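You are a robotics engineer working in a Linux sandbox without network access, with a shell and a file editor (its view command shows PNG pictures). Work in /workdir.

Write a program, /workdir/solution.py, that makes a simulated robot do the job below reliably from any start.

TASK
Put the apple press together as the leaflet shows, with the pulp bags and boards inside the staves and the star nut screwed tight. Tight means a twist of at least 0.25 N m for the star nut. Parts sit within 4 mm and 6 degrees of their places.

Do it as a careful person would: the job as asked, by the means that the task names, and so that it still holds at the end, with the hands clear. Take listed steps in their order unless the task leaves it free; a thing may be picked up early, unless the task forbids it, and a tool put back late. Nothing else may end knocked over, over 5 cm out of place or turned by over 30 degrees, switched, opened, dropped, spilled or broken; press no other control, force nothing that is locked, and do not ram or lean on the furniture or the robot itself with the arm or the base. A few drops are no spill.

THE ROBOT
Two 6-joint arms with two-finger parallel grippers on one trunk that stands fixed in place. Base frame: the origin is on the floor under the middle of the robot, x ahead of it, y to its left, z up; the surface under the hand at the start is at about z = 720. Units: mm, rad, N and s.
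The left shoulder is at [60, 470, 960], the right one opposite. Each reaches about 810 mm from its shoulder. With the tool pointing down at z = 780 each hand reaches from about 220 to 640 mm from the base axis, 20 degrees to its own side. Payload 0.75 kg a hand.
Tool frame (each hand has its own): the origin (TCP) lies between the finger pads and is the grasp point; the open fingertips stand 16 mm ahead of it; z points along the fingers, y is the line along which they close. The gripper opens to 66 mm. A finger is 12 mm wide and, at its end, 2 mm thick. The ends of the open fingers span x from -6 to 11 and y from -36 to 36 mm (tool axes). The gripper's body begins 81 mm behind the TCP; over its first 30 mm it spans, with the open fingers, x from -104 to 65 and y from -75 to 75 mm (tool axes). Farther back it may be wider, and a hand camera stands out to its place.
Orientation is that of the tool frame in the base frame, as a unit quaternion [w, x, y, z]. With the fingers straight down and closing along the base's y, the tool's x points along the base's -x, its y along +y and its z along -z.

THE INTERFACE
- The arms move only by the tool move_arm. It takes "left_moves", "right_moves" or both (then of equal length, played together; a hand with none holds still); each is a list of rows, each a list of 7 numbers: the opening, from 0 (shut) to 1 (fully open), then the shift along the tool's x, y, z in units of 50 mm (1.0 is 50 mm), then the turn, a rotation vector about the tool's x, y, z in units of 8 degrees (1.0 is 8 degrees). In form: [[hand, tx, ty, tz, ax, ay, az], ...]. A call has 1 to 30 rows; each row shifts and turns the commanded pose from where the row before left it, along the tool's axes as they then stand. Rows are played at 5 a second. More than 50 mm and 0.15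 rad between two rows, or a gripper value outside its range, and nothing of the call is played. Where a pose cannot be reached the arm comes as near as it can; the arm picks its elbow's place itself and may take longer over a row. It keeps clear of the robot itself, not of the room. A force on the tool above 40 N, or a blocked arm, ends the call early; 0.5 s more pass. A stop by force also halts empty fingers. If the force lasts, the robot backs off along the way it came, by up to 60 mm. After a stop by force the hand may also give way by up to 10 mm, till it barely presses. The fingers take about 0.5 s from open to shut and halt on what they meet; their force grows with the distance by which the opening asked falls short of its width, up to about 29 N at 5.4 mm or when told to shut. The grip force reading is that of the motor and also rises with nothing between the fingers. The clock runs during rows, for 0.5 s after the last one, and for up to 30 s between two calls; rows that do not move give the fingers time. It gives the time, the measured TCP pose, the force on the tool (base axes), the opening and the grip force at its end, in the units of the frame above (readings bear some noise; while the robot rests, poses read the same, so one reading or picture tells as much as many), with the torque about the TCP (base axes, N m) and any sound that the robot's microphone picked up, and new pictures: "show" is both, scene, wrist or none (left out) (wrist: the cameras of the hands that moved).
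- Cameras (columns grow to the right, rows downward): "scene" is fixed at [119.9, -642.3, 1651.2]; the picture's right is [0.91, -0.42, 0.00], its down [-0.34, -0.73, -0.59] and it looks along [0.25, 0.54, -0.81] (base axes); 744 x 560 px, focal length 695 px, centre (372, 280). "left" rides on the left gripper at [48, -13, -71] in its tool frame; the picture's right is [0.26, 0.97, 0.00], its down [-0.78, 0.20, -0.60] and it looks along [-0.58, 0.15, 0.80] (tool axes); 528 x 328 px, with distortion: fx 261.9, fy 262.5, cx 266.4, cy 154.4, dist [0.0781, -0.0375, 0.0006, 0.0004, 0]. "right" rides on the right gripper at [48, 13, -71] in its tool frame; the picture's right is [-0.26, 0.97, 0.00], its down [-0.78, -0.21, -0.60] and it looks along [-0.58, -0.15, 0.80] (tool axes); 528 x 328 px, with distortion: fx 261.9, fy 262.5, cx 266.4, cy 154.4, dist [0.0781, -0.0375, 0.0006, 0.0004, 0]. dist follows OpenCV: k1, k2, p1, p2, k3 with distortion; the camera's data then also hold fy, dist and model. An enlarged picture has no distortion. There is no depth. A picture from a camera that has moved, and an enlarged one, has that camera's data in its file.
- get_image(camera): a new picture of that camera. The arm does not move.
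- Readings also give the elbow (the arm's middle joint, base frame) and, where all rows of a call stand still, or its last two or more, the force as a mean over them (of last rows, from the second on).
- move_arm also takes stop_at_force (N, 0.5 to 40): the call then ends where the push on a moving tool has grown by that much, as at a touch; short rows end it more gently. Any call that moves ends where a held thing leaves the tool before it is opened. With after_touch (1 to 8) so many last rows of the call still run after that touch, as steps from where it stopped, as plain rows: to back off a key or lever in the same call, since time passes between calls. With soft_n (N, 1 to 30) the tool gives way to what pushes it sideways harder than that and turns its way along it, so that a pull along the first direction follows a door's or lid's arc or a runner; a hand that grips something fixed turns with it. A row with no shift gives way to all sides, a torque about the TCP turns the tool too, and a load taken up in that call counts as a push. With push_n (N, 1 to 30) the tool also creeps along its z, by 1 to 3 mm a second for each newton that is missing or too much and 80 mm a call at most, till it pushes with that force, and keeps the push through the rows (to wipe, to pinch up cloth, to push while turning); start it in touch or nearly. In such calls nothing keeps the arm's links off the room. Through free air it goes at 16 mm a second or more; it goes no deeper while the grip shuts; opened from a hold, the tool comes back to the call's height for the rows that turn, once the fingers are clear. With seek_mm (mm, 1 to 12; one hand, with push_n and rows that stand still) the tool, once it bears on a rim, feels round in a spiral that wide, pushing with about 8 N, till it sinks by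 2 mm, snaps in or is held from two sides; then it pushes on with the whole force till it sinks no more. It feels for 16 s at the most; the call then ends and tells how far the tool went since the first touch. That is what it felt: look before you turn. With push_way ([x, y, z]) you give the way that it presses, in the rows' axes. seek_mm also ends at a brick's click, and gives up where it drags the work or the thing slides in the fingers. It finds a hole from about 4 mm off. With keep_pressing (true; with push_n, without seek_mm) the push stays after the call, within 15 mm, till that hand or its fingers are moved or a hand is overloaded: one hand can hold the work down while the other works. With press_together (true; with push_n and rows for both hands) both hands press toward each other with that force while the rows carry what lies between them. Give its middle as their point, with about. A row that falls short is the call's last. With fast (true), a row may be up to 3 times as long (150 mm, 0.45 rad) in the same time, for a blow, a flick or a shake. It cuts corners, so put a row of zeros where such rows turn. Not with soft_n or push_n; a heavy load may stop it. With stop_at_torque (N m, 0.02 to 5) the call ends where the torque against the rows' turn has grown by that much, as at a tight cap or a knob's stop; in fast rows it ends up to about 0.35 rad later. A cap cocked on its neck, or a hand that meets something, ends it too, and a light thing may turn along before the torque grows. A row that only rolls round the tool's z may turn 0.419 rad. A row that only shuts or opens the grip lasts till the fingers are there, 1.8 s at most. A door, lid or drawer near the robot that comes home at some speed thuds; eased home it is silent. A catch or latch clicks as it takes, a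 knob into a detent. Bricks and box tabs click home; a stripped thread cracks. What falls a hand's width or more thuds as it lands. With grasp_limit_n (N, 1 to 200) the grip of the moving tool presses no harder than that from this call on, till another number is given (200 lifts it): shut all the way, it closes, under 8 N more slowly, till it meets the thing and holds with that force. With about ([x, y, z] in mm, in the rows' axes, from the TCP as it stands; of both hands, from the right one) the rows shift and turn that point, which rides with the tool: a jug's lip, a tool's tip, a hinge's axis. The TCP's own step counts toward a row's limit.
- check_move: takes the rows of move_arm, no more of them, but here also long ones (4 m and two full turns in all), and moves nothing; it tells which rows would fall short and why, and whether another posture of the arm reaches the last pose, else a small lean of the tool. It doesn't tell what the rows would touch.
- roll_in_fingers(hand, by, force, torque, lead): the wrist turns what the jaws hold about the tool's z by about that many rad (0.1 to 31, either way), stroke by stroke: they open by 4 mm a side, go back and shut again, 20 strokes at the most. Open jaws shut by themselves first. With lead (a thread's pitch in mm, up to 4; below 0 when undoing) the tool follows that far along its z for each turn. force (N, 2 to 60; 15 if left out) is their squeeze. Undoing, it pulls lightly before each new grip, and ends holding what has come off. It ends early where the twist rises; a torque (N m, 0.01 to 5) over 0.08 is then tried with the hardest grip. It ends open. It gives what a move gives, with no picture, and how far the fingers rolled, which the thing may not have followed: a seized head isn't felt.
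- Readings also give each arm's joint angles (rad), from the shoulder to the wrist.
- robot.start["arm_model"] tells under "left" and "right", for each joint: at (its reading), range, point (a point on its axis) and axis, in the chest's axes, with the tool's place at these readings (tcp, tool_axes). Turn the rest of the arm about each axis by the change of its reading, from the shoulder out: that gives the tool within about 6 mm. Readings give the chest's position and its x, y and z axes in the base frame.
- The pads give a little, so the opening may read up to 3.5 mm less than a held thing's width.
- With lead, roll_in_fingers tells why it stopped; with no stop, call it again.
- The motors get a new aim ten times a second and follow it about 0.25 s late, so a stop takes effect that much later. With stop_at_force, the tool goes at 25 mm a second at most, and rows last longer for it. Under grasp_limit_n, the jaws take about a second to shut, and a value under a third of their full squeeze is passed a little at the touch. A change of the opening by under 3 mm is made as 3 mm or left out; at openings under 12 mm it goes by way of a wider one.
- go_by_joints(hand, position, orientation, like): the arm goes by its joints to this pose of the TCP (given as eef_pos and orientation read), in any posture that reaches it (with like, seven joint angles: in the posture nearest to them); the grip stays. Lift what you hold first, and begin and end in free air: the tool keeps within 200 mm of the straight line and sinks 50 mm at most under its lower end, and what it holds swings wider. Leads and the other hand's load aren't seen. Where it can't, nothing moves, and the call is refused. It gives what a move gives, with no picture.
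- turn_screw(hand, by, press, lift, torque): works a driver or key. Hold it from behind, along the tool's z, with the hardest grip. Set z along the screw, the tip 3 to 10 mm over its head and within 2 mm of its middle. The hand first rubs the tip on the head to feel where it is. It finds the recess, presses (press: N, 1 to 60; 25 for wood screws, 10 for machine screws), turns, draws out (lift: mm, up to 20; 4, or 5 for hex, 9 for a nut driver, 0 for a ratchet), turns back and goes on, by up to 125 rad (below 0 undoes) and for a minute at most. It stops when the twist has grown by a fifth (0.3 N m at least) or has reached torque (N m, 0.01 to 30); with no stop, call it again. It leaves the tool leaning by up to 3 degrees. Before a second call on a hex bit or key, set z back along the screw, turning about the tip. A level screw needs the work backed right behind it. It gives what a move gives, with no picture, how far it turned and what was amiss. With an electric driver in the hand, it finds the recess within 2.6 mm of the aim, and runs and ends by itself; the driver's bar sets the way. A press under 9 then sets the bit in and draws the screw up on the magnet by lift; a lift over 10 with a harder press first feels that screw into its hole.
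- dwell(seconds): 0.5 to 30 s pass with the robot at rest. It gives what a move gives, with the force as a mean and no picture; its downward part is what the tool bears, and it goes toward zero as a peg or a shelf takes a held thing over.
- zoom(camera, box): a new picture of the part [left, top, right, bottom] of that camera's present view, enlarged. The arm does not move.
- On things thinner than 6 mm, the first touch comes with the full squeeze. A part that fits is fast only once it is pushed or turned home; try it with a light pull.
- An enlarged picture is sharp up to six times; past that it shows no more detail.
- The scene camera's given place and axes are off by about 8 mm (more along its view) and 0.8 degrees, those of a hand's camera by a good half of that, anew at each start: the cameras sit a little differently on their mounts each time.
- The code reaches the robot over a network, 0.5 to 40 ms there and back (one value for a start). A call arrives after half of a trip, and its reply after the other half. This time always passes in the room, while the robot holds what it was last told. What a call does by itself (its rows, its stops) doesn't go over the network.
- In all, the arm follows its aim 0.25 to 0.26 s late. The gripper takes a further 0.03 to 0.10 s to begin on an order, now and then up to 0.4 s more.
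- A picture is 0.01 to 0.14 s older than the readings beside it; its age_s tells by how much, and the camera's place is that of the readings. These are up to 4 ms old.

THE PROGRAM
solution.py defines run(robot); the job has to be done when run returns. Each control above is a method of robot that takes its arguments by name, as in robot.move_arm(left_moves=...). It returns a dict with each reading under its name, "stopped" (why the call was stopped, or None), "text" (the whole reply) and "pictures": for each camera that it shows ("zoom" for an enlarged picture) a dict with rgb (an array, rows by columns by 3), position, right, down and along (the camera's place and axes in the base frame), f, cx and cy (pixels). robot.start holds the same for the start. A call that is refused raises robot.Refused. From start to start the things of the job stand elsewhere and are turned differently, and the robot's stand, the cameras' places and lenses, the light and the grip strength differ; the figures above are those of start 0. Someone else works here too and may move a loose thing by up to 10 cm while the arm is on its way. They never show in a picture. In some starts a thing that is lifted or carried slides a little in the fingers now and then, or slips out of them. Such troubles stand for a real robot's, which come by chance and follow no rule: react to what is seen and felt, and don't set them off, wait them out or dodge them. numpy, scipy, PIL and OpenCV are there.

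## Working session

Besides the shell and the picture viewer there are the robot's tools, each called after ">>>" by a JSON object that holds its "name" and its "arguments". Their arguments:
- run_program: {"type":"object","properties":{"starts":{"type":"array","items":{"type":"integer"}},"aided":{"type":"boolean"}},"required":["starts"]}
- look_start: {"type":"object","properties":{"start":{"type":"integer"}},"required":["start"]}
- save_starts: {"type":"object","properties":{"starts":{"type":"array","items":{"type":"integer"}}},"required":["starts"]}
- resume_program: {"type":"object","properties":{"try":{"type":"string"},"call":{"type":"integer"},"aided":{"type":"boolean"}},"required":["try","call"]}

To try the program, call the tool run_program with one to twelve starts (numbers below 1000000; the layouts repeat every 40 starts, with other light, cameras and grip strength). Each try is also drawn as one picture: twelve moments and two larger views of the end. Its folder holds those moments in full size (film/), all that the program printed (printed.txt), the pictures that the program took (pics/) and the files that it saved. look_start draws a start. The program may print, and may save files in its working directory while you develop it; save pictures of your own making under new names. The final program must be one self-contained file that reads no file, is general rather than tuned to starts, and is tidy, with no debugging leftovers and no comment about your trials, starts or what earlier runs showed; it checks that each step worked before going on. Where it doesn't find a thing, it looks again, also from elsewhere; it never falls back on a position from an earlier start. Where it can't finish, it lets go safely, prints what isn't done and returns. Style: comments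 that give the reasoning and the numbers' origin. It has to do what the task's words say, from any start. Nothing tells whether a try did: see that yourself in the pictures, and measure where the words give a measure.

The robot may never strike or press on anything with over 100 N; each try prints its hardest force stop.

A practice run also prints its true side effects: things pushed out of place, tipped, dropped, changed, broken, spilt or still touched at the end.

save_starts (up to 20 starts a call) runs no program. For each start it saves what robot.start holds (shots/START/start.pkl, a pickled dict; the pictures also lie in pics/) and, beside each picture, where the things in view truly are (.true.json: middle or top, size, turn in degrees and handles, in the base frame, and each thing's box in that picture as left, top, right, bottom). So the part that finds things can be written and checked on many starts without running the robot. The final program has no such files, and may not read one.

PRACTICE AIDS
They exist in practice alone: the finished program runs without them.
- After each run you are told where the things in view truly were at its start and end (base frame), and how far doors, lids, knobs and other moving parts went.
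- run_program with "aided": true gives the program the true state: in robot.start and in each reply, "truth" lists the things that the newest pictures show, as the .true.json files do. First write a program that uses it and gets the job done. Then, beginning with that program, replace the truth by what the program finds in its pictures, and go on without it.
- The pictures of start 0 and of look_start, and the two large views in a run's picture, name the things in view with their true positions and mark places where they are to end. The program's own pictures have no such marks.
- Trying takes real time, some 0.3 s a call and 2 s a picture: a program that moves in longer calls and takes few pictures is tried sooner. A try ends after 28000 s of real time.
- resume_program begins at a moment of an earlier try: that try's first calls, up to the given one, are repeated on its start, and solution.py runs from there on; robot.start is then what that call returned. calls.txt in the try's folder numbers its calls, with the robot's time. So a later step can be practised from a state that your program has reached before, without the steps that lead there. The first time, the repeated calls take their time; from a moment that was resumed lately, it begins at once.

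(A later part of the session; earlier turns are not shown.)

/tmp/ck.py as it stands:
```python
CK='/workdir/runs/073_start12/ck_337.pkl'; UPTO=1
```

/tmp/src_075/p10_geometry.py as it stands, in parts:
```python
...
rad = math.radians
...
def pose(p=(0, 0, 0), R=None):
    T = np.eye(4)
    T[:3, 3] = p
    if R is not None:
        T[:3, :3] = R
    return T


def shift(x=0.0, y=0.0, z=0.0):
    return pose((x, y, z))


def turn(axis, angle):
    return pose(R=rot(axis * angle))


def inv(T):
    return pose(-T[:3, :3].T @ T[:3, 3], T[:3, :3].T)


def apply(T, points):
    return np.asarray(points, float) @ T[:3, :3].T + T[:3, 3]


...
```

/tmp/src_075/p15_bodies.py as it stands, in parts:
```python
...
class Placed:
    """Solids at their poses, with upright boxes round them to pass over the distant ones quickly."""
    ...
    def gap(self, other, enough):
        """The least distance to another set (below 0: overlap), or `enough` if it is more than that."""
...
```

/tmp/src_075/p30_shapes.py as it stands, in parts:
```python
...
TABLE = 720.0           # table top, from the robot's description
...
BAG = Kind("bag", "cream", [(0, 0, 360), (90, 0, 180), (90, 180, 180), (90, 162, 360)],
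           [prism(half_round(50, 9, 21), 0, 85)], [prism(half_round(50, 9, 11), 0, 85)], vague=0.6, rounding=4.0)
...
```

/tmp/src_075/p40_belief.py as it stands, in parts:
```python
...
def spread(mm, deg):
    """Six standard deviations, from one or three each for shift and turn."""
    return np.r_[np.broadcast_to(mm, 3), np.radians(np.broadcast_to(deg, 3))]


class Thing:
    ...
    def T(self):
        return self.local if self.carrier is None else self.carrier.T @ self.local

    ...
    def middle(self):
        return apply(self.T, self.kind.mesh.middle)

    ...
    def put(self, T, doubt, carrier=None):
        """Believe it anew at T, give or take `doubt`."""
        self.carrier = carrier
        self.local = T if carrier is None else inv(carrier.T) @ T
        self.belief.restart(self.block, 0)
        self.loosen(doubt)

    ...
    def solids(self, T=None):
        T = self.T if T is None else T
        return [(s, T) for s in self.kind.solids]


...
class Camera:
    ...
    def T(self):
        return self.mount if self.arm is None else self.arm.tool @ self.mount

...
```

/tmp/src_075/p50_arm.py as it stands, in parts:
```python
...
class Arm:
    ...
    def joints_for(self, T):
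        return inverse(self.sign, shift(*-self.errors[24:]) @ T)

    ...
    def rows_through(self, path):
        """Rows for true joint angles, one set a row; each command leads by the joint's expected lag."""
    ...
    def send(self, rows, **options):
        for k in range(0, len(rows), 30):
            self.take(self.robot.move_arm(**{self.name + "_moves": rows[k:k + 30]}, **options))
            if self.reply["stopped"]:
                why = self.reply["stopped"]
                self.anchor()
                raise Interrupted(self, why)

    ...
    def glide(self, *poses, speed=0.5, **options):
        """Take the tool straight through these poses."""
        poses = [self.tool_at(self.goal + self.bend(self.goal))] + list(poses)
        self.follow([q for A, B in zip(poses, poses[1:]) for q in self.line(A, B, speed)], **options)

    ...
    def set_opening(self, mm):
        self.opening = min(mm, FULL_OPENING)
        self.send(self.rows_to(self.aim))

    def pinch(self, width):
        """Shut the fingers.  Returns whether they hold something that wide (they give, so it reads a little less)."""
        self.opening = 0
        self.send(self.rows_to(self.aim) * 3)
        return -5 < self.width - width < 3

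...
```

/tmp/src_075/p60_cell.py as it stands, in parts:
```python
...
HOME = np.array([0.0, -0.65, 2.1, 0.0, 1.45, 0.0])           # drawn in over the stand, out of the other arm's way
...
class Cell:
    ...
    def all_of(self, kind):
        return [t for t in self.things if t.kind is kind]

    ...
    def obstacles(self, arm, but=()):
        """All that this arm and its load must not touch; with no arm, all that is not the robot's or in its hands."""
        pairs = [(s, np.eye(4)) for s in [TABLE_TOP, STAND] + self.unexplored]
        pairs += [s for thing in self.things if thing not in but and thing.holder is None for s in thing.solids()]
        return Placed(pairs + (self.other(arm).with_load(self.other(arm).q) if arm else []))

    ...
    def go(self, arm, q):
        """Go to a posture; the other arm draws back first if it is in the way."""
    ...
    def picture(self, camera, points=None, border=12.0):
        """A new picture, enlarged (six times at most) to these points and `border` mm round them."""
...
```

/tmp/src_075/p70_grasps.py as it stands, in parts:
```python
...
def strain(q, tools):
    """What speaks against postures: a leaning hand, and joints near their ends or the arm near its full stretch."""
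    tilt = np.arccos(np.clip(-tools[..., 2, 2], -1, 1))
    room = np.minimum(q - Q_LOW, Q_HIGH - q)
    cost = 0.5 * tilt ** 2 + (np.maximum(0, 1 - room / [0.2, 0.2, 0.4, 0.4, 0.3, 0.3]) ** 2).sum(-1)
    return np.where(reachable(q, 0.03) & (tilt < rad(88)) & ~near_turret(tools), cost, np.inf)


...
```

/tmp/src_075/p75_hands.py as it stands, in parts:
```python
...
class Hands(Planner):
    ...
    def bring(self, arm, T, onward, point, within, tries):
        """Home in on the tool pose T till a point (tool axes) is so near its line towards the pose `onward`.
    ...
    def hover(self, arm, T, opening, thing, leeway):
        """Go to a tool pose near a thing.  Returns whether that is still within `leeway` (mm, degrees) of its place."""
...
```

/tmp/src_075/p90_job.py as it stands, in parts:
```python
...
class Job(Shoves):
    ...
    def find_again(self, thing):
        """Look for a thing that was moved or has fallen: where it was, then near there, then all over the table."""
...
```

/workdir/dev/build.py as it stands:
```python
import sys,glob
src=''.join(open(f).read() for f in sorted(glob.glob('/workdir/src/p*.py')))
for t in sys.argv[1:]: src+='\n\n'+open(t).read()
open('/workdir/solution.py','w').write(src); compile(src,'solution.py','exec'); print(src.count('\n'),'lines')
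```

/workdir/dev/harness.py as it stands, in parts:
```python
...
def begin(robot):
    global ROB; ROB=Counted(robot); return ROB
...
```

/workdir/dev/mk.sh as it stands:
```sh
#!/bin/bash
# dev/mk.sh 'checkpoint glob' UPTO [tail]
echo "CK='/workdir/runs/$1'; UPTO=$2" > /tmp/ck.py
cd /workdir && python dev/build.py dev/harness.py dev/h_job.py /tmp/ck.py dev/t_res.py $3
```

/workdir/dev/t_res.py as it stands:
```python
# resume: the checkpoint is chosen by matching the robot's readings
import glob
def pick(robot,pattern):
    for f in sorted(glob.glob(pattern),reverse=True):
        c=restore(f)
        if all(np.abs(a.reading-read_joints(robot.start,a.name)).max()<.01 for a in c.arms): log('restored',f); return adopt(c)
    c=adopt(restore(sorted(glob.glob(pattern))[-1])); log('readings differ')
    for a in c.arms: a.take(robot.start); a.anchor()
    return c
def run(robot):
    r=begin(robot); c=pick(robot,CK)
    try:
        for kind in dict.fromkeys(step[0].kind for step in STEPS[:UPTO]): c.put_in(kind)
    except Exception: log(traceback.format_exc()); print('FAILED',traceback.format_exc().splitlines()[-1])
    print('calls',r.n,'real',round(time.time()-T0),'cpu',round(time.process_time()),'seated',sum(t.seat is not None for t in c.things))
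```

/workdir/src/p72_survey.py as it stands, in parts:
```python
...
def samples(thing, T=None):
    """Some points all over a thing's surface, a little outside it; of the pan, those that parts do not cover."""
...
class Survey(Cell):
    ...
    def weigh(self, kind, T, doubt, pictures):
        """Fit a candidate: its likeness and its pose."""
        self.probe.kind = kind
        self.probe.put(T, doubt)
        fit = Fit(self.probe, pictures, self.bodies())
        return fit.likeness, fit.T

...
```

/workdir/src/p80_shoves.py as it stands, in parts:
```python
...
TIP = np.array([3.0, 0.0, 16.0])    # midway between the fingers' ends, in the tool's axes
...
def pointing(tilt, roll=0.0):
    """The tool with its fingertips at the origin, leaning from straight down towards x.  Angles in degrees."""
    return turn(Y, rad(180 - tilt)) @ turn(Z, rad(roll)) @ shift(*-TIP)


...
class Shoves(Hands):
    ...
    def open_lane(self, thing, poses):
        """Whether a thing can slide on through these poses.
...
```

```bash
cd /workdir && cat > dev/t_roll.py <<'E'
def snap(c,th,name):
    ps=[c.picture(cam,samples(th),70) for cam in (c.scene,c.arms[1].camera)]
    cv2.imwrite(f'{name}.jpg',np.hstack([cv2.resize(p.rgb,(400,280)) for p in ps])[...,::-1]); return ps
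def rolled(F,T,deg,adv): return F@shift(adv,0,50)@turn(Y,rad(deg))@shift(0,0,-50)@inv(F)@T
def angle(c,bag,F,T,adv,name):
    ps=snap(c,bag,name); c.things.remove(bag)
    v,B=max((c.weigh(BAG,rolled(F,T,d,adv),spread(4,5),ps) for d in (0,12,24,36,48,60)),key=lambda w:w[0]); c.things.append(bag); bag.put(B,spread(1,1))
    n=(inv(F)@B)[:3,1]; print('  ',name,'like %.2f roll %.0f'%(v,math.degrees(math.atan2(-n[0],-n[2]))),'axis at',apply(inv(F)@B,(0,0,42.5)).round(1),'tips in bag',[apply(inv(B)@c.arms[1].tool,(3,s*c.arms[1].width/2,16)).round(1) for s in(1,-1)],'w',c.arms[1].width)
def frame(bag,side):
    o=apply(bag.T,(0,0,42.5)); return shift(o[0],o[1],TABLE)@turn(Z,math.atan2(bag.T[1,2],bag.T[0,2])+side*math.pi/2)
def hand(F,adv,t,flip,w,z=4): return F@shift(adv-(52-(50-z)*math.sin(rad(t)))/math.cos(rad(t))+w/2*math.cos(rad(t)),0,z+w/2*math.sin(rad(t)))@pointing(t,90*flip)
def run(robot):
    r=begin(robot); c=pick(robot,CK); bag=min(c.all_of(BAG),key=lambda b:b.middle[1]); arm=c.arms[1]; c.go(c.arms[0],HOME)
    for n,(t,push) in enumerate(VARIANTS):
      try:
        opts=[]
        for side,flip in product((1,-1),(1,-1)):
            F=frame(bag,side); P=np.array([hand(F,0,t,flip,66)@shift(z=-45),hand(F,0,t,flip,66),hand(F,push,t,flip,66)]); q=arm.joints_for(P); g=min(Placed(arm.solids(x,66)).gap(c.obstacles(None,[bag]),10) for x in q)
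            opts.append((round(float(strain(q,P).max()+100*(g<.5)+100*(not c.open_lane(bag,[bag.T,pose(F[:3,0]*(push-15))@bag.T]))),2),side,flip,round(g,1)))
        print(t,push,opts); cost,side,flip,_=min(opts)
        if cost>50: continue
        c.hover(arm,hand(frame(bag,side),0,t,flip,66)@shift(z=-45),66,bag,(9,9)); F,T=frame(bag,side),bag.T; H=hand(F,-2,t,flip,66,5)
        arm.glide(H,speed=.3); c.bring(arm,H,hand(F,10,t,flip,66,5),TIP,1.5,2); angle(c,bag,F,T,0,f'r{n}a')
        for k,a in enumerate((push/2,push)):
            arm.glide(hand(F,a,t,flip,66,5),speed=.12,gain=0); angle(c,bag,F,T,a-2,f'r{n}{"bc"[k]}')
        rows=[]
        for w in (60,54,48,44):
            arm.opening=w; rows+=arm.rows_through([arm.joints_for(hand(F,push,t,flip,w,5))])
        arm.send(rows); angle(c,bag,F,T,push-2,f'r{n}d'); arm.pinch(41); angle(c,bag,F,T,push-2,f'r{n}e')
        arm.glide(shift(z=25)@arm.tool,speed=.2,gain=0); print('   lifted, width',arm.width); snap(c,bag,f'r{n}f')
        arm.glide(shift(z=-25)@arm.tool,speed=.2,gain=0)
      except Interrupted as e: print('   interrupted',e)
      arm.set_opening(66); arm.glide(hand(F,0,t,flip,66,6),hand(F,0,t,flip,66,6)@shift(z=-45),speed=.2,gain=0); bag.put(T,spread(3,3)); c.find_again(bag); print('   now',bag.middle,bag.T[2,:3])
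VARIANTS=[(35,50),(44,45)]
E
dev/mk.sh '073_start30/ck_107.pkl' 1 dev/t_roll.py
```

```text
3455 lines
```

>>> {"name": "resume_program", "arguments": {"try": "073_start30", "call": 107}}

```text
start 30: the program ran to its end; ended at 215 s after 1 calls; force stops 0; side effects: none; picture: runs/078_start30/film.png
truly, at the start (base frame, mm): apple press pan middle [448.0, 77.0, 810.0], turned -89.0 degrees; oak stave middle [372.0, 440.0, 789.0], turned -90.0 degrees; oak stave middle [372.0, 396.0, 789.0], turned -90.0 degrees; oak stave middle [372.0, 352.0, 789.0], turned -90.0 degrees; oak stave middle [372.0, 308.0, 789.0], turned -90.0 degrees; oak stave middle [372.0, 264.0, 789.0], turned -90.0 degrees; oak stave middle [372.0, 220.0, 789.0], turned -90.0 degrees; oak stave middle [434.0, 440.0, 789.0], turned -90.0 degrees; oak stave middle [434.0, 396.0, 789.0], turned -90.0 degrees; oak stave middle [434.0, 352.0, 789.0], turned -90.0 degrees; oak stave middle [434.0, 308.0, 789.0], turned -90.0 degrees; oak stave middle [434.0, 264.0, 789.0], turned -90.0 degrees; oak stave middle [434.0, 220.0, 789.0], turned -90.0 degrees; basket hoop middle [600.0, 404.0, 751.0], turned -115.0 degrees; pulp bag middle [345.0, -28.0, 762.0], turned -177.0 degrees; half-round pressing board middle [570.0, -125.0, 737.0], turned -84.0 degrees
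truly, at the end (base frame, mm): apple press pan middle [448.0, 77.0, 810.0], turned -89.0 degrees; oak stave middle [372.0, 440.0, 789.0], turned -90.0 degrees; oak stave middle [372.0, 396.0, 789.0], turned -90.0 degrees; oak stave middle [372.0, 352.0, 789.0], turned -90.0 degrees; oak stave middle [372.0, 308.0, 789.0], turned -90.0 degrees; oak stave middle [372.0, 264.0, 789.0], turned -90.0 degrees; oak stave middle [372.0, 220.0, 789.0], turned -90.0 degrees; oak stave middle [434.0, 440.0, 789.0], turned -90.0 degrees; oak stave middle [434.0, 396.0, 789.0], turned -90.0 degrees; oak stave middle [434.0, 352.0, 789.0], turned -90.0 degrees; oak stave middle [434.0, 308.0, 789.0], turned -90.0 degrees; oak stave middle [434.0, 264.0, 789.0], turned -90.0 degrees; oak stave middle [434.0, 220.0, 789.0], turned -90.0 degrees; basket hoop middle [600.0, 404.0, 751.0], turned -115.0 degrees; pulp bag middle [345.0, -28.0, 762.0], turned -177.0 degrees; half-round pressing board middle [570.0, -125.0, 737.0], turned -84.0 degrees
35 50 [(100.39, 1, 1, np.float64(3.1)), (100.4, 1, -1, np.float64(3.1)), (100.19, -1, 1, np.float64(-7.6)), (100.19, -1, -1, np.float64(-7.6))]
44 45 [(100.32, 1, 1, np.float64(3.0)), (100.33, 1, -1, np.float64(3.0)), (100.29, -1, 1, np.float64(-14.4)), (100.29, -1, -1, np.float64(-14.4))]
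```

```bash
cd /workdir && wc -l src/p*.py && cat src/p80_shoves.py
```

```text
   114 src/p10_geometry.py
   165 src/p15_bodies.py
    73 src/p20_kinematics.py
   128 src/p30_shapes.py
   132 src/p40_belief.py
   314 src/p45_pictures.py
   247 src/p50_arm.py
   179 src/p60_cell.py
   105 src/p65_search.py
   214 src/p70_grasps.py
   507 src/p72_survey.py
   204 src/p74_plans.py
   293 src/p75_hands.py
   274 src/p80_shoves.py
   293 src/p90_job.py
  3242 total


# ------------------------------------------------------------------ shoves
# What no pinch can get hold of is first moved with the fingertips.  A toppled bag is wider than the fingers open,
# so it is steered to the work board and tipped up over that board's edge.  A flat thing that lies too far out
# is dragged nearer, and one that has landed on its edge is felled.

TIP = np.array([3.0, 0.0, 16.0])    # midway between the fingers' ends, in the tool's axes
OVERHANG = 0.3                      # the share of a thing's radius that may stick out over the table's edge
# Lengths and radii.  Fingertips 44 mm apart cannot make a bag follow a much tighter bend than these.
PUSHES = [*product((30, 70, 120), (130, -130, 320, -320, 1e5)), *product((15, 30, 45), (60, -60)), (15, 1e5)]


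def pointing(tilt, roll=0.0):
    """The tool with its fingertips at the origin, leaning from straight down towards x.  Angles in degrees."""
    return turn(Y, rad(180 - tilt)) @ turn(Z, rad(roll)) @ shift(*-TIP)


def bend(length, radius):
    """The pose reached by going so far along x while turning left with this radius."""
    return shift(y=radius) @ turn(Z, length / radius) @ shift(y=-radius)


def footing(thing, axis):
    """A frame on the table under a thing's middle, x along one of the thing's axes, and how it would lie on that."""
    place = shift(*thing.middle[:2], TABLE) @ turn(Z, math.atan2(thing.T[1, axis], thing.T[0, axis]))
    return place, thing.kind.resting(inv(place) @ thing.T)


class Shove:
    """Tool poses that should leave a thing at `end`: in free air, just short of it, a row apart, and in free air."""

    def __init__(self, cell, thing, tools, opening, end):
        self.thing, self.opening, self.end, self.cost = thing, opening, end, np.inf
        ways = np.array([tools, tools @ shift(*TIP) @ turn(Z, math.pi) @ shift(*-TIP)])     # the hand either way round
        options = [(strain(q, tools).max(), arm, tools, q) for arm in cell.arms
                   for tools, q in zip(ways, arm.joints_for(ways)) if np.abs(np.diff(q, axis=0)).max() < 0.5]
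        for cost, arm, tools, q in sorted((o for o in options if o[0] < np.inf), key=lambda o: o[0]):
            obstacles = cell.obstacles(None, but=[thing])
            solids = (arm.solids(posture, opening) for posture in [*q[1:-2:4], *q[[-2, -1, 0]]])
            if all(Placed(s[:2]).gap(obstacles, 2) >= 2 and Placed(s[2:]).gap(obstacles, 8) >= 8 for s in solids):
                self.cost, self.arm, self.tools = cost + 3 * cell.repeats(tools), arm, tools
                break

    def __bool__(self):
        return bool(self.cost < np.inf)


class Shoves(Hands):
    """Planning and making shoves."""

    def __init__(self, robot):
        super().__init__(robot)
        self.pushed = []        # from where to where the fingertips have pushed or dragged something

    def repeats(self, tools):
        """How often such a shove has been made before.  As it is wanted again, it cannot have done its work."""
        return sum(np.abs(tools[[2, -2], :3, 3] - ends).max() < 14 for ends in self.pushed)

    def open_lane(self, thing, poses):
        """Whether a thing can slide on through these poses.

        It may brush past things and leave a work board, but it cannot climb one.
        """
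        points, others = thing.kind.mesh.points, self.neighbours(thing)
        heights = apply(poses[0], points)[:, 2]
        feet = points[heights < heights.min() + BOARD_TOP - TABLE]
        core = points[::9] + OVERHANG * (thing.kind.mesh.middle - points[::9])
        was_over, room = self.on_board(apply(poses[0], feet), 3).any(), Placed(thing.solids(poses[0])).gap(others, 4)
        for T in poses[1:]:
            over = self.on_board(apply(T, feet), 3).any()
            if (over > was_over or not self.uncluttered(apply(T, core)).all()
                    or Placed(thing.solids(T)).gap(others, 4) < min(room, max(room, 0) - 3)):
                return False
            was_over = over
        return True

    # A toppled bag.  It lies as `rest` on the frame `place`, and is pushed along that frame's x.

    def tipping(self, bag, place, rest, edge):
        """Push the bag's far end till its foot meets an edge, and on in an arc about that edge till it stands."""
        x, y, _ = (inv(edge) @ place)[:3, 3]
        pivot = edge @ shift(0, y, BOARD_TOP - TABLE)
        end = pivot @ turn(Y, math.pi / 2) @ inv(pivot) @ edge @ shift(-42.5, y) @ rest
        if not (-120 < x < -38 and abs(y) < 129 and abs(heading(inv(edge) @ place)) < rad(20)
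                and self.open_lane(bag, [place @ rest, edge @ shift(-47, y) @ rest])
                and Placed(bag.solids(end)).gap(self.neighbours(bag), 20) >= 20):
            return None
        # The tips start 24 mm up its end face, 6 mm short of it.  These radii keep them on it with 5 to 15 N.
        arc = [pivot @ pose(rot(Y * rad(a)) @ X * -np.interp(a, (10, 45, 80), (80, 78, 84)))
               @ pointing(np.interp(a, (14, 60), (30, 20))) for a in np.linspace(10, 97, 13)]
        # Where something is in a finger's way, the tips keep closer together and off the middle, and start steeper.
        for (short, up, tilt), (opening, aside) in product(((53, 24, 30), (51, 28, 16)),
                                                           ((20, 0), (14, 0), (14, 6), (14, -6), (14, 11), (14, -11))):
            start = pose(apply(place, (-short, 0, up)), edge[:3, :3]) @ pointing(tilt)
            shares = np.arange(0, 1, 7 / apart(arc[0], start)[0])
            tools = [start @ shift(z=-55), *(nudged(start, difference(arc[0], start) * s) for s in shares), *arc,
                     shift(z=40) @ arc[-1]]
            shove = abs(y + aside) < 118 and Shove(self, bag, pose(aside * edge[:3, 1]) @ tools, opening, end)
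            if shove:
                shove.cost += abs(aside) / 6 + max(abs(y) - 75, 0) / 12     # near a corner it stands less firmly
                return shove
        return None

    def steering(self, bag, place, rest, length, radius):
        """Push the bag with the fingertips well apart, so that it follows them round a bend."""
        places = [place @ bend(s, radius) for s in range(-10, length + 1, 5)]
        level = self.level_under(BAG, places[-1], rest, OVERHANG)
        if not (level and self.open_lane(bag, [p @ rest for p in places[2::4] + places[-1:]])):
            return None
        # Its end is flat and high.  Its side is met low down, or it would roll; there it either slopes or overhangs.
        low = 12 + (BOARD_TOP - TABLE) * self.on_board(place[None, :3, 3])[0]
        # Close to the robot the hand can only lean the other way, and a finger's edge does the pushing.
        stances = ([(47, 25, 30), (48, 28, 14), (50, 30, 4), (55, 30, -12), (60, 30, -25)] if abs(rest[0, 2]) > 0.7 else
                   [(50, low, 15), (49, low, 30), (50, low, 0), (52, low, -15)] if rest[2, 1] > 0 else
                   [(38, low, 50), (54, 28, 14), (57, 30, 0), (62, 30, -15)])
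        for k, (x, z, tilt) in enumerate(stances):
            tools = np.array(places + [places[-3]]) @ shift(-x, -600 / radius, z) @ pointing(tilt)
            tools = np.array([tools[0] @ shift(z=-55), *tools, tools[-1] @ shift(z=-55)])
            shove = Shove(self, bag, tools, 44, shift(z=level - TABLE) @ places[-1] @ rest)
            if shove:
                shove.cost += k / 3
                return shove
        return None

    def righting(self, bag):
        """The first shove on the best way to stand a bag up: some pushes, as in parking, and then the tip."""
        quarters = [turn(Z, rad(90 * k)) for k in range(4)]
        edges = [footing(*self.all_of(MAT), 0)[0] @ quarter @ shift(-135) for quarter in quarters]

        place, rest = footing(bag, 2)
        goals = [edge @ shift(-75, y) for edge in edges for y in range(-105, 106, 30)
                 if self.tipping(bag, edge @ shift(-75, y), rest, edge)]
        goals = np.reshape(goals, (-1, 4, 4))

        def remoteness(T):
            far = np.linalg.norm(goals[:, :2, 3] - apply(T, BAG.mesh.middle)[:2], axis=1)
            return np.min(np.maximum(far - 25, 0) / 35 + 2.5 * np.abs(goals[:, :3, 1] @ T[:3, 2]), initial=20)

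        # The most promising way is followed up first, and a push is worked out only when its turn has come.
        queue, been, best = [(0, 0, place, rest, None, None)], set(), (np.inf, None)
        while queue and queue[0][0] < best[0] and len(been) < 300:
            _, cost, place, rest, push, first = queue.pop(0)
            there = place @ bend(*push) if push else place
            key = (*np.round(there[:2, 3] / 20), *np.round((there @ rest)[:2, 2] * 4))
            shove = push and key not in been and self.steering(bag, place, rest, *push)
            if push and not shove:
                continue
            been.add(key)
            cost, first = cost + (shove.cost / 2 if push else 0), first or shove
            for place, rest in [(there @ quarter, inv(quarter) @ rest) for quarter in quarters]:
                lengthwise = abs(rest[0, 2]) > 0.7
                for tip in filter(None, (self.tipping(bag, place, rest, edge) for edge in edges if lengthwise)):
                    best = min(best, (cost + tip.cost, first or tip), key=lambda b: b[0])
                for push in PUSHES:
                    further = cost + (1 if lengthwise else 1.4) + push[0] / 200
                    queue.append((further + remoteness(place @ bend(*push) @ rest), further, place, rest, push, first))
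            queue.sort(key=lambda entry: entry[0])
        return best[1]

    # A flat thing out of reach.

    def holds_on(self, thing, arm):
        """Tool poses and openings with which one pad's edge bears on a thing's top and the other finger hangs free.

        The fingers are slippery but for their pads, which face each other.  So the hand leans, and is rolled so that
        one finger is the lower by most of the thing's height.
        """
        points, body = apply(thing.T, thing.kind.mesh.points), Placed(thing.solids())
        rim, drop = points[points[:, 2] > points[:, 2].max() - 2.5], min(np.ptp(points[:, 2]) - 5, 12)
        away = thing.middle - shoulder(arm.sign)
        for point in rim[::len(rim) // 16 + 1]:
            point = point + 9 * unit((thing.middle - point) * [1, 1, 0])
            for tilt, aside, roll in product((28, 36, 44, 52), (0, 20, -20), (90, 65, 115)):
                opening = drop / (math.sin(rad(tilt)) * math.sin(rad(roll)))
                T = (pose(point) @ turn(Z, math.atan2(away[1], away[0]) + rad(aside)) @ pointing(tilt, roll)
                     @ shift(y=-opening / 2))
                if opening > 12 and Placed(hand_solids(T, opening)[1:2]).gap(body, 4) >= 4:
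                    yield T, opening

    def dragging(self, thing):
        """The drag that best brings a flat thing towards where it can be taken."""
        arm, (place, rest), drags = self.nearest_arm(thing.middle), footing(thing, 0), []
        home = unit((shoulder(arm.sign) - thing.middle) * [1, 1, 0])
        for degrees, length in product(range(-90, 91, 30), (40, 70, 100)):
            way = [pose(rot(Z * rad(degrees)) @ home * s) for s in range(0, length + 1, 5)]
            if self.level_under(thing.kind, way[-1] @ place, rest) and self.open_lane(thing, way[::2] @ thing.T):
                taking = self.taking(Berth(self, thing, way[-1] @ thing.T, LIFT, 8.5))
                drags.append((min(taking, 3 * DETOUR) + abs(degrees) / 60 - way[-1][:3, 3] @ home / 100, way))
        holds = list(self.holds_on(thing, arm))
        for _, way in sorted(drags, key=lambda d: d[0])[:4]:
            path = np.array([shift(z=30), shift(z=8), *way, shift(z=40) @ way[-1]])
            best = min((Shove(self, thing, path @ T, opening, way[-1] @ thing.T) for T, opening in holds),
                       key=lambda shove: shove.cost, default=None)
            if best:
                best.tools[2:-1] = shift(z=-8) @ best.tools[2:-1]       # the soft arm then presses with about 6 N
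                return best
        return None

    # Anything else.

    def jab(self, thing, place, end):
        """A push along x from a frame within a thing, with the hand leaning that way or else as its reach demands."""
        away, body = thing.middle - shoulder(self.nearest_arm(thing.middle).sign), Placed(thing.solids())
        for aim, tilt in product((heading(place), math.atan2(away[1], away[0])), (30, 15, 50)):
            line = np.array([pose(apply(place, X * s)) @ turn(Z, aim) @ pointing(tilt) for s in range(-120, 40, 4)])
            k = next((k for k, T in enumerate(line[:-8]) if Placed(hand_solids(T, 14)).gap(body, 1) < 1), 0)
            tools = [line[k - 3] @ shift(z=-55), *line[k - 3:k + 8], line[k + 5], line[k + 5] @ shift(z=-55)]
            shove = k >= 3 and Shove(self, thing, np.array(tools), 14, end)
            if shove:
                return shove
        return None

    def poking(self, thing):
        """The short push that does most good, if any: it fells what stands on edge and shifts what is hemmed in."""
        points, others, pokes = apply(thing.T, thing.kind.mesh.points), self.neighbours(thing), []

        def plight(T):
            taking = self.taking(Berth(self, thing, T, LIFT, 5))
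            return min(taking, 4 * DETOUR) - Placed(thing.solids(T)).gap(others, 60) / 20

        foot = shift(z=points[:, 2].min() - TABLE) @ footing(thing, 2 * (45 < lean(thing.T) < 135))[0]
        for place in [foot @ turn(Z, rad(degrees)) for degrees in range(0, 360, 30)]:
            along, aside, up = apply(inv(place), points).T
            front, top = float(along.max()), float(up.max())
            thin = front < 0.35 * top
            motion = shift(front) @ turn(Y, math.pi / 2) @ shift(-front) if thin else shift(28)
            end = place @ motion @ inv(place) @ thing.T
            # What is to slide is met low down or, if something is in the way there, near its top.
            aims = [(0, np.clip(top / 2, 7, 24))] * (not thin) + [(aside[up > top - 3].mean(), top - 11)] * (top > 30)
            shove = self.open_lane(thing, [thing.T, end]) and next(
                filter(None, (self.jab(thing, place @ shift(0, *aim), end) for aim in aims)), None)
            if shove:
                pokes.append((plight(end) + shove.cost / 2 - 3 * thin, shove))
        cost, shove = min(pokes, key=lambda poke: poke[0], default=(np.inf, None))
        return shove if cost < plight(thing.T) else None

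    def handy(self, thing):
        return not toppled(thing) and self.taking(self.source(thing)) < 3 * DETOUR

    def coaxing(self, thing):
        """A shove that leads straight to a thing's being handy, if there is one."""
        if thing.kind in (BOARD, BLOCK, WASHER):
            return self.poking(thing) if 15 < lean(thing.T) < 165 else self.dragging(thing)
        return toppled(thing) and self.righting(thing)

    def hindrance(self, thing):
        """A loose part that has to be moved aside, with nearer ones perhaps, before a thing can be got at."""
        things = self.things
        parts = [t for t in things if t.kind in (BOARD, BLOCK, WASHER, NUT) and t is not thing and not t.seat
                 and math.dist(t.middle, thing.middle) < 300 and self.handy(t)]
        for part in sorted(parts, key=lambda t: math.dist(t.middle, thing.middle)):
            self.things = [t for t in self.things if t is not part]
            if self.handy(thing) or self.coaxing(thing):
                break
        else:
            part = None
        self.things = things
        return part

    def make(self, shove):
        """Returns False if the thing is no longer where the plan took it to be."""
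        arm, tools = shove.arm, shove.tools
        self.go(self.other(arm), HOME)
        if not self.hover(arm, tools[0], shove.opening, shove.thing, (3, 4)):
            return False
        arm.glide(tools[1], speed=0.3)
        self.bring(arm, tools[1], tools[3], TIP, 1.5, 3)
        self.pushed.append(tools[[2, -2], :3, 3])
        arm.glide(tools[2], speed=0.15, gain=0)
        arm.follow(list(arm.joints_for(tools[3:-1])), gain=0)
        arm.glide(tools[-1], speed=0.15, gain=0)
        shove.thing.put(shove.end, spread(4, 4))
        return True
```

```bash
cd /workdir && cat src/p90_job.py && cat dev/t_roll.py && cat dev/mk.sh
```

```text
# --------------------------------------------------------------------- job

NUT_DOWN = 171.5        # the washer's top, over the table
TWIST = 0.45            # N m beyond the joints' friction.  The task asks 0.25; at about 1.1 the whole press turns.
FREE_RUN = rad(1200)    # the nut has 4 1/4 turns to go, so after its first stroke it surely runs free this far
CREEP = rad(4)          # a tight nut's twist grows by 0.1 N m a degree, so such a step cannot turn the press


class Job(Shoves):
    """The leaflet's steps, each part checked in its place before the next."""

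    def __init__(self, robot):
        super().__init__(robot)
        self.tight, self.turned = False, 0.0
        self.friction = [0.15]      # the torques read on the nut while it ran free

    def held(self):
        return [arm.load for arm in self.arms if arm.load]

    def haunts(self, thing):
        """The hollows under a thing into which it may have dropped: its seats, and the sockets of the staves."""
        seats = [seat for step in STEPS for seat in self.open_seats(step) if seat.kind is thing.kind]
        places = [self.pan.T @ seat.local for seat in seats]
        if thing.kind is STAVE:
            places += [T for T in self.all_of(TRAY)[0].T @ SOCKETS if self.vacant(STAVE, T)]
        aside = [np.linalg.norm((apply(T, thing.kind.mesh.middle) - thing.middle)[:2]) for T in places]
        return [places[k] for k in np.argsort(aside)[:2] if aside[k] < 25]

    def find_in_hand(self, thing):
        """Look for a held thing that may have swung far round between the pads.  Returns whether it was seen."""
        arm, before = thing.holder, thing.local
        for degrees in (25, -25, 50, -50, 0):
            thing.put(arm.tool @ shift(*PAD) @ turn(Y, rad(degrees)) @ shift(*-PAD) @ before, spread(1, 1), arm)
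            if self.look(thing, [spread((5, 1, 5), (2, 9, 2))], arm.tool @ shift(*PAD), least=0.4):
                return True
        return False

    def set_down(self, thing):
        """Put a held thing on the table by feel: standing or lying if it can be, or else just as it is held."""
        arm, rests = thing.holder, [rest for rest, _ in thing.kind.rests] + [thing.kind.resting(thing.T)]
        transfer = self.park(self.source(thing), rests)
        self.approach(arm, transfer.target.way[-1] @ transfer.goal @ transfer.grasp)
        self.sink(arm, transfer.goal, -2.0)
        self.let_go(arm, arm.gripped + 12)

    def find_pan_again(self):
        """Look for it with a free hand's camera.  It still stands flat, with all that is in it."""
        before, arm = self.pan.T, self.nearest_arm(self.pan.middle)
        arm = self.other(arm) if arm.load else arm

        def likeness(T):
            # It looks the same every 30 degrees, and is taken to have turned by the least of these.
            self.pan.put(shift(*(T - before)[:2, 3]) @ before @ turn(Z, wrap(heading(inv(before) @ T), rad(30))),
                         spread((5, 5, 0.1), (0.03, 0.03, 4)))
            return self.fit(self.pan, [picture]).likeness

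        for _ in range(3):
            q = self.viewpoint(arm, samples(self.pan), (300, 450), (40, 85), lambda _, q: -2 * effort(arm.q, q), 0.7)
            if q is not None:
                self.go(arm, q)
                picture = self.picture(arm.camera, samples(self.pan), 110)
                near = around(before[:3, 3], 130)
                best = max([before] + search_level(PAN, [picture], near, TABLE, 4), key=likeness)
                if likeness(best) > LIKE_ENOUGH and self.sight_pan(picture):
                    if apart(self.pan.T, before)[0] < 4:        # then it was the scene camera that was off
                        self.belief.restart(self.scene.block, np.diag(self.scene.doubt ** 2))
                        self.sighted.pop(self.scene, None)
                    return
                likeness(before)
        raise Stuck("the pan was lost")

    def find_again(self, thing):
        """Look for a thing that was moved or has fallen: where it was, then near there, then all over the table."""
        if thing is self.pan:
            return self.find_pan_again()
        if thing.holder and not thing.holder.dropped:
            if self.find_in_hand(thing):
                return
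            self.set_down(thing)
        near, arm, thing.seat = around(thing.middle, 140), thing.holder, None
        places = [thing.T] if thing in self.things and not arm else []
        self.things = [t for t in self.things if t is not thing]
        if arm:
            print(f"A {thing.kind.name} has slipped out of the fingers.")
            thing.put(thing.T, spread(4, 4))
            arm.load = None
            self.let_go(arm, arm.gripped + 8)
        if any(self.examine(thing, T) for T in places or self.haunts(thing)):
            return
        for region, least in ((near, SURE), (WORK_AREA, SURE), (near, UNSURE)):
            if self.track_down(thing, self.cover(region, 3), region, least):
                return
        raise Stuck(f"a {thing.kind.name} was lost")

    def recover(self, thing):
        """Find a thing again, and then each loose part that it seems to touch, which it may have pushed aside."""
        self.find_again(thing)
        for other in [t for kind in GRASPS for t in self.loose(kind) if t is not thing and not t.holder]:
            if Placed(other.solids()).gap(Placed(thing.solids()), 2) < 2 and not thing.holder:
                self.find_again(other)

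    def draw_off(self, arm):
        """Get an arm that was stopped off whatever it has met."""
        if arm.dropped:
            raise Lost(arm.load)
        if arm.load:
            arm.glide(shift(z=25) @ arm.tool, gain=0)
        else:
            self.let_go(arm, arm.width + 8)

    def attempt(self, step, *arguments):
        """Try a step.  If it is cut short, make sure again of where things are and return None."""
        try:
            return step(*arguments)
        except Stuck as trouble:
            print("Trying another way:", trouble)
            return None
        except (Interrupted, Lost) as trouble:
            print("Making sure again:", trouble)
            troubles = [trouble]
        for _ in range(6):
            try:
                if isinstance(troubles[-1], Lost):
                    self.recover(troubles[-1].thing)
                else:
                    self.draw_off(troubles[-1].arm)
                troubles.pop()
            except (Interrupted, Lost) as trouble:
                troubles = [t for t in troubles if isinstance(t, Lost)] + [trouble]
            if not troubles:
                return None
        raise Stuck("one mishap led to another")

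    def coax(self, things):
        """Do something about one of these things, none of which is handy.  Returns False if nothing can be done."""
        for remedy, thing in product((self.coaxing, self.hindrance, self.poking), things):
            found = remedy(thing)
            if isinstance(found, Thing):
                if self.take(self.park(self.source(found), [found.kind.rests[0][0]])):
                    self.set_down(found)
            elif found and self.make(found):
                self.recover(thing)
            if found:
                return True
        return False

    def move_once(self, seat, things, detour, whim, leeway):
        """One transfer towards a seat.  Returns the thing if it was put down or is held out, else None."""
        if any(thing.kind is not seat.kind for thing in self.held()):
            return self.set_down(*self.held())
        if not (self.held() or any(map(self.handy, things))) and self.coax(things):
            return None
        transfer = self.plan(seat, self.held() or things, detour, whim)
        thing = transfer.source.thing
        if not (thing.holder is transfer.arm or self.take(transfer)):
            return None
        if not transfer.target.way:
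            self.approach(transfer.arm, transfer.goal @ inv(thing.local))
            return thing
        if not self.deliver(transfer, leeway if transfer.target.seat else (10, 2.5)):
            return None
        if not self.look(thing, [spread(0.5, 0.5), spread((4, 4, 1), (2, 2, 5)), spread((8, 8, 2), 10)]):
            raise Lost(thing)
        if not transfer.target.seat and max(apart(levelled(thing, transfer.goal), thing.T)) < 5:
            thing.put(levelled(thing, transfer.goal), spread((0.8, 0.8, 0.3), (0.3, 0.3, 0.8)))
        return thing

    def fill(self, seat):
        things, stops, failures = self.loose(seat.kind), 0, 0
        for attempt in range(25):
            # The task allows 4 mm and 6 degrees.  Some of that is kept for what the cameras may miss, and a
            # board has to leave room for the staves as well.
            leeway = np.minimum(np.array((2.0, 3.2) if seat.kind is BOARD else (2.8, 4.0)) + attempt / 12, (3.2, 4.8))
            # Each stop makes another less welcome, lest a part be passed to and fro.  A failing hold is given up.
            detour = -DETOUR if self.held() and failures % 6 == 5 else DETOUR * 3 ** min(stops, 3)
            moved = self.attempt(self.move_once, seat, things, detour, min(0.4 * failures, 1.5), leeway)
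            for thing in self.loose(seat.kind):
                if not thing.holder and (misfit(thing, self.pan.T @ seat.local) < leeway + 0.5).all():
                    thing.put(levelled(thing, self.pan.T @ seat.local), spread(0.8, 0.8), self.pan)
                    thing.seat = seat
                    return
            stops, failures = (stops + 1, 0) if moved else (stops, failures + 1)
            things = [moved] if moved else things if failures < 3 else self.loose(seat.kind)
        raise Stuck(f"a {seat.kind.name} would not go into its place")

    # The nut.

    def follow_nut(self, nut):
        """See how far round and down the nut is.  Returns its height over the washer."""
        if not self.look(nut, [spread((0.5, 0.5, 1), (0.3, 0.3, 4)), spread(3, (2, 2, 15))]):
            raise Lost(nut)
        return nut.T[2, 3] - TABLE - NUT_DOWN

    def spin(self, arm, nut, tool, stroke):
        """A quick stroke on a nut that should run free.  If it does not, all further strokes are slow."""
        try:
            self.wind(arm, tool, nut.T, stroke, gain=0, stop_at_torque=TWIST)
            free = arm.torque < TWIST
        except Interrupted:
            free = False
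        self.turned += stroke if free else FREE_RUN

    def creep(self, arm, nut, tool, stroke):
        """A stroke of small steps.  The nut is tight where the twist has grown and the hand is held back."""
        for step in range(round(stroke / CREEP)):
            start = wound(tool, nut.T, step * CREEP)
            self.wind(arm, start, nut.T, CREEP, gain=0)
            twist, behind = arm.torque - max(np.median(self.friction), 0.15), heading(arm.tool @ inv(start)) + CREEP
            if twist > TWIST and (behind > rad(1.5) or twist > 1.8 * TWIST):
                self.tight = True
                return
            self.friction.append(arm.torque)

    def screw(self, nut):
        """Stroke by stroke, with the hand leaning as far as its reach demands."""
        berths = [Berth(self, nut, nut.T, [], 8.5, toll, stroke=stroke) for toll, stroke in STROKES]
        grip = Transfer(self.arms, [(berth, Held(nut, berth.grasps)) for berth in berths])
        if not grip:
            raise Stuck("no hand can turn the nut")
        arm, stroke = grip.chosen().arm, grip.source.stroke
        self.watch(arm, samples(nut), self.sweep(arm, nut.T @ grip.grasp, nut.T, stroke), nut)
        if not self.reach(grip):
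            return
        start = nut.T
        for _ in range(round(3 * 2 * math.pi / stroke)):
            height, tool = self.follow_nut(nut), nut.T @ grip.grasp
            # A nut that has slipped round is taken anew.
            if apart(arm.tool, tool)[1] > 8 or apart(nut.T, start)[1] > 15 or not arm.pinch(grip.width):
                break
            quick = self.turned + stroke <= FREE_RUN and height > 1.5
            (self.spin if quick else self.creep)(arm, nut, shift(z=-1) @ tool, stroke)
            turned = wrap(heading(tool @ inv(arm.tool)) - stroke / 2) + stroke / 2
            nut.put(wound(nut.T, nut.T, turned) @ turn(Z, stroke), spread((0.5, 0.5, 1), (0.5, 0.5, 2)), self.pan)
            arm.set_opening(FULL_OPENING)
            if turned < stroke - rad(6) or self.tight:
                break
            end = shift(z=-PITCH * stroke / (2 * math.pi)) @ wound(tool, nut.T, stroke)
            self.wind(arm, end, nut.T, -stroke, gain=0.3)
        self.let_go(arm, FULL_OPENING)

    def tighten(self):
        nut, = self.all_of(NUT)
        for _ in range(10):
            if np.linalg.norm((nut.T - self.pan.T)[:2, 3]) > 8:
                nut.seat, self.turned = None, 0.0
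                self.fill(NUT_SEAT)
            nut.seat = NUT_SEAT
            self.attempt(self.screw, nut)
            if self.tight:
                return
        raise Stuck("the nut would not come tight")

    # The whole job.

    def put_in(self, kind):
        self.later = self.order(kind)
        for seat in list(self.later):
            del self.later[seat]
            self.fill(seat)
        print(f"Step done: {kind.name}")

    def work(self):
        for arm in self.arms:
            arm.anchor()
        self.survey()
        for kind in dict.fromkeys(step[0].kind for step in STEPS):
            self.put_in(kind)
        self.tighten()

    def undone(self):
        names = [seat.kind.name for step in STEPS for seat in self.open_seats(step)]
        parts = [f"put in {names.count(name)} x {name}" for name in dict.fromkeys(names)]
        return ", ".join(parts + ["screw the nut tight"] * (not self.tight))

    def withdraw(self):
        """Leave with empty hands, clear of the work."""
        for _ in range(4):
            for thing in self.held():
                self.attempt(self.set_down, thing)
        for arm in sorted(self.arms, key=lambda a: np.linalg.norm(a.tool[:3, 3] - shoulder(a.sign))):
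            self.go(arm, HOME)


def run(robot):
    job = Job(robot)
    for step in (job.work, job.withdraw):
        try:
            step()
        except (Stuck, Lost, Interrupted, robot.Refused) as trouble:
            print("Stopped:", trouble)
    print("Not done: " + job.undone() if job.undone() else "The press is put together and its nut is tight.")
def snap(c,th,name):
    ps=[c.picture(cam,samples(th),70) for cam in (c.scene,c.arms[1].camera)]
    cv2.imwrite(f'{name}.jpg',np.hstack([cv2.resize(p.rgb,(400,280)) for p in ps])[...,::-1]); return ps
def rolled(F,T,deg,adv): return F@shift(adv,0,50)@turn(Y,rad(deg))@shift(0,0,-50)@inv(F)@T
def angle(c,bag,F,T,adv,name):
    ps=snap(c,bag,name); c.things.remove(bag)
    v,B=max((c.weigh(BAG,rolled(F,T,d,adv),spread(4,5),ps) for d in (0,12,24,36,48,60)),key=lambda w:w[0]); c.things.append(bag); bag.put(B,spread(1,1))
    n=(inv(F)@B)[:3,1]; print('  ',name,'like %.2f roll %.0f'%(v,math.degrees(math.atan2(-n[0],-n[2]))),'axis at',apply(inv(F)@B,(0,0,42.5)).round(1),'tips in bag',[apply(inv(B)@c.arms[1].tool,(3,s*c.arms[1].width/2,16)).round(1) for s in(1,-1)],'w',c.arms[1].width)
def frame(bag,side):
    o=apply(bag.T,(0,0,42.5)); return shift(o[0],o[1],TABLE)@turn(Z,math.atan2(bag.T[1,2],bag.T[0,2])+side*math.pi/2)
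def hand(F,adv,t,flip,w,z=4): return F@shift(adv-(52-(50-z)*math.sin(rad(t)))/math.cos(rad(t))+w/2*math.cos(rad(t)),0,z+w/2*math.sin(rad(t)))@pointing(t,90*flip)
def run(robot):
    r=begin(robot); c=pick(robot,CK); bag=min(c.all_of(BAG),key=lambda b:b.middle[1]); arm=c.arms[1]; c.go(c.arms[0],HOME)
    for n,(t,push) in enumerate(VARIANTS):
      try:
        opts=[]
        for side,flip in product((1,-1),(1,-1)):
            F=frame(bag,side); P=np.array([hand(F,0,t,flip,66)@shift(z=-45),hand(F,0,t,flip,66),hand(F,push,t,flip,66)]); q=arm.joints_for(P); g=min(Placed(arm.solids(x,66)).gap(c.obstacles(None,[bag]),10) for x in q)
            opts.append((round(float(strain(q,P).max()+100*(g<.5)+100*(not c.open_lane(bag,[bag.T,pose(F[:3,0]*(push-15))@bag.T]))),2),side,flip,round(g,1)))
        print(t,push,opts); cost,side,flip,_=min(opts)
        if cost>50: continue
        c.hover(arm,hand(frame(bag,side),0,t,flip,66)@shift(z=-45),66,bag,(9,9)); F,T=frame(bag,side),bag.T; H=hand(F,-2,t,flip,66,5)
        arm.glide(H,speed=.3); c.bring(arm,H,hand(F,10,t,flip,66,5),TIP,1.5,2); angle(c,bag,F,T,0,f'r{n}a')
        for k,a in enumerate((push/2,push)):
            arm.glide(hand(F,a,t,flip,66,5),speed=.12,gain=0); angle(c,bag,F,T,a-2,f'r{n}{"bc"[k]}')
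        rows=[]
        for w in (60,54,48,44):
            arm.opening=w; rows+=arm.rows_through([arm.joints_for(hand(F,push,t,flip,w,5))])
        arm.send(rows); angle(c,bag,F,T,push-2,f'r{n}d'); arm.pinch(41); angle(c,bag,F,T,push-2,f'r{n}e')
        arm.glide(shift(z=25)@arm.tool,speed=.2,gain=0); print('   lifted, width',arm.width); snap(c,bag,f'r{n}f')
        arm.glide(shift(z=-25)@arm.tool,speed=.2,gain=0)
      except Interrupted as e: print('   interrupted',e)
      arm.set_opening(66); arm.glide(hand(F,0,t,flip,66,6),hand(F,0,t,flip,66,6)@shift(z=-45),speed=.2,gain=0); bag.put(T,spread(3,3)); c.find_again(bag); print('   now',bag.middle,bag.T[2,:3])
VARIANTS=[(35,50),(44,45)]
#!/bin/bash
# dev/mk.sh 'checkpoint glob' UPTO [tail]
echo "CK='/workdir/runs/$1'; UPTO=$2" > /tmp/ck.py
cd /workdir && python dev/build.py dev/harness.py dev/h_job.py /tmp/ck.py dev/t_res.py $3
```

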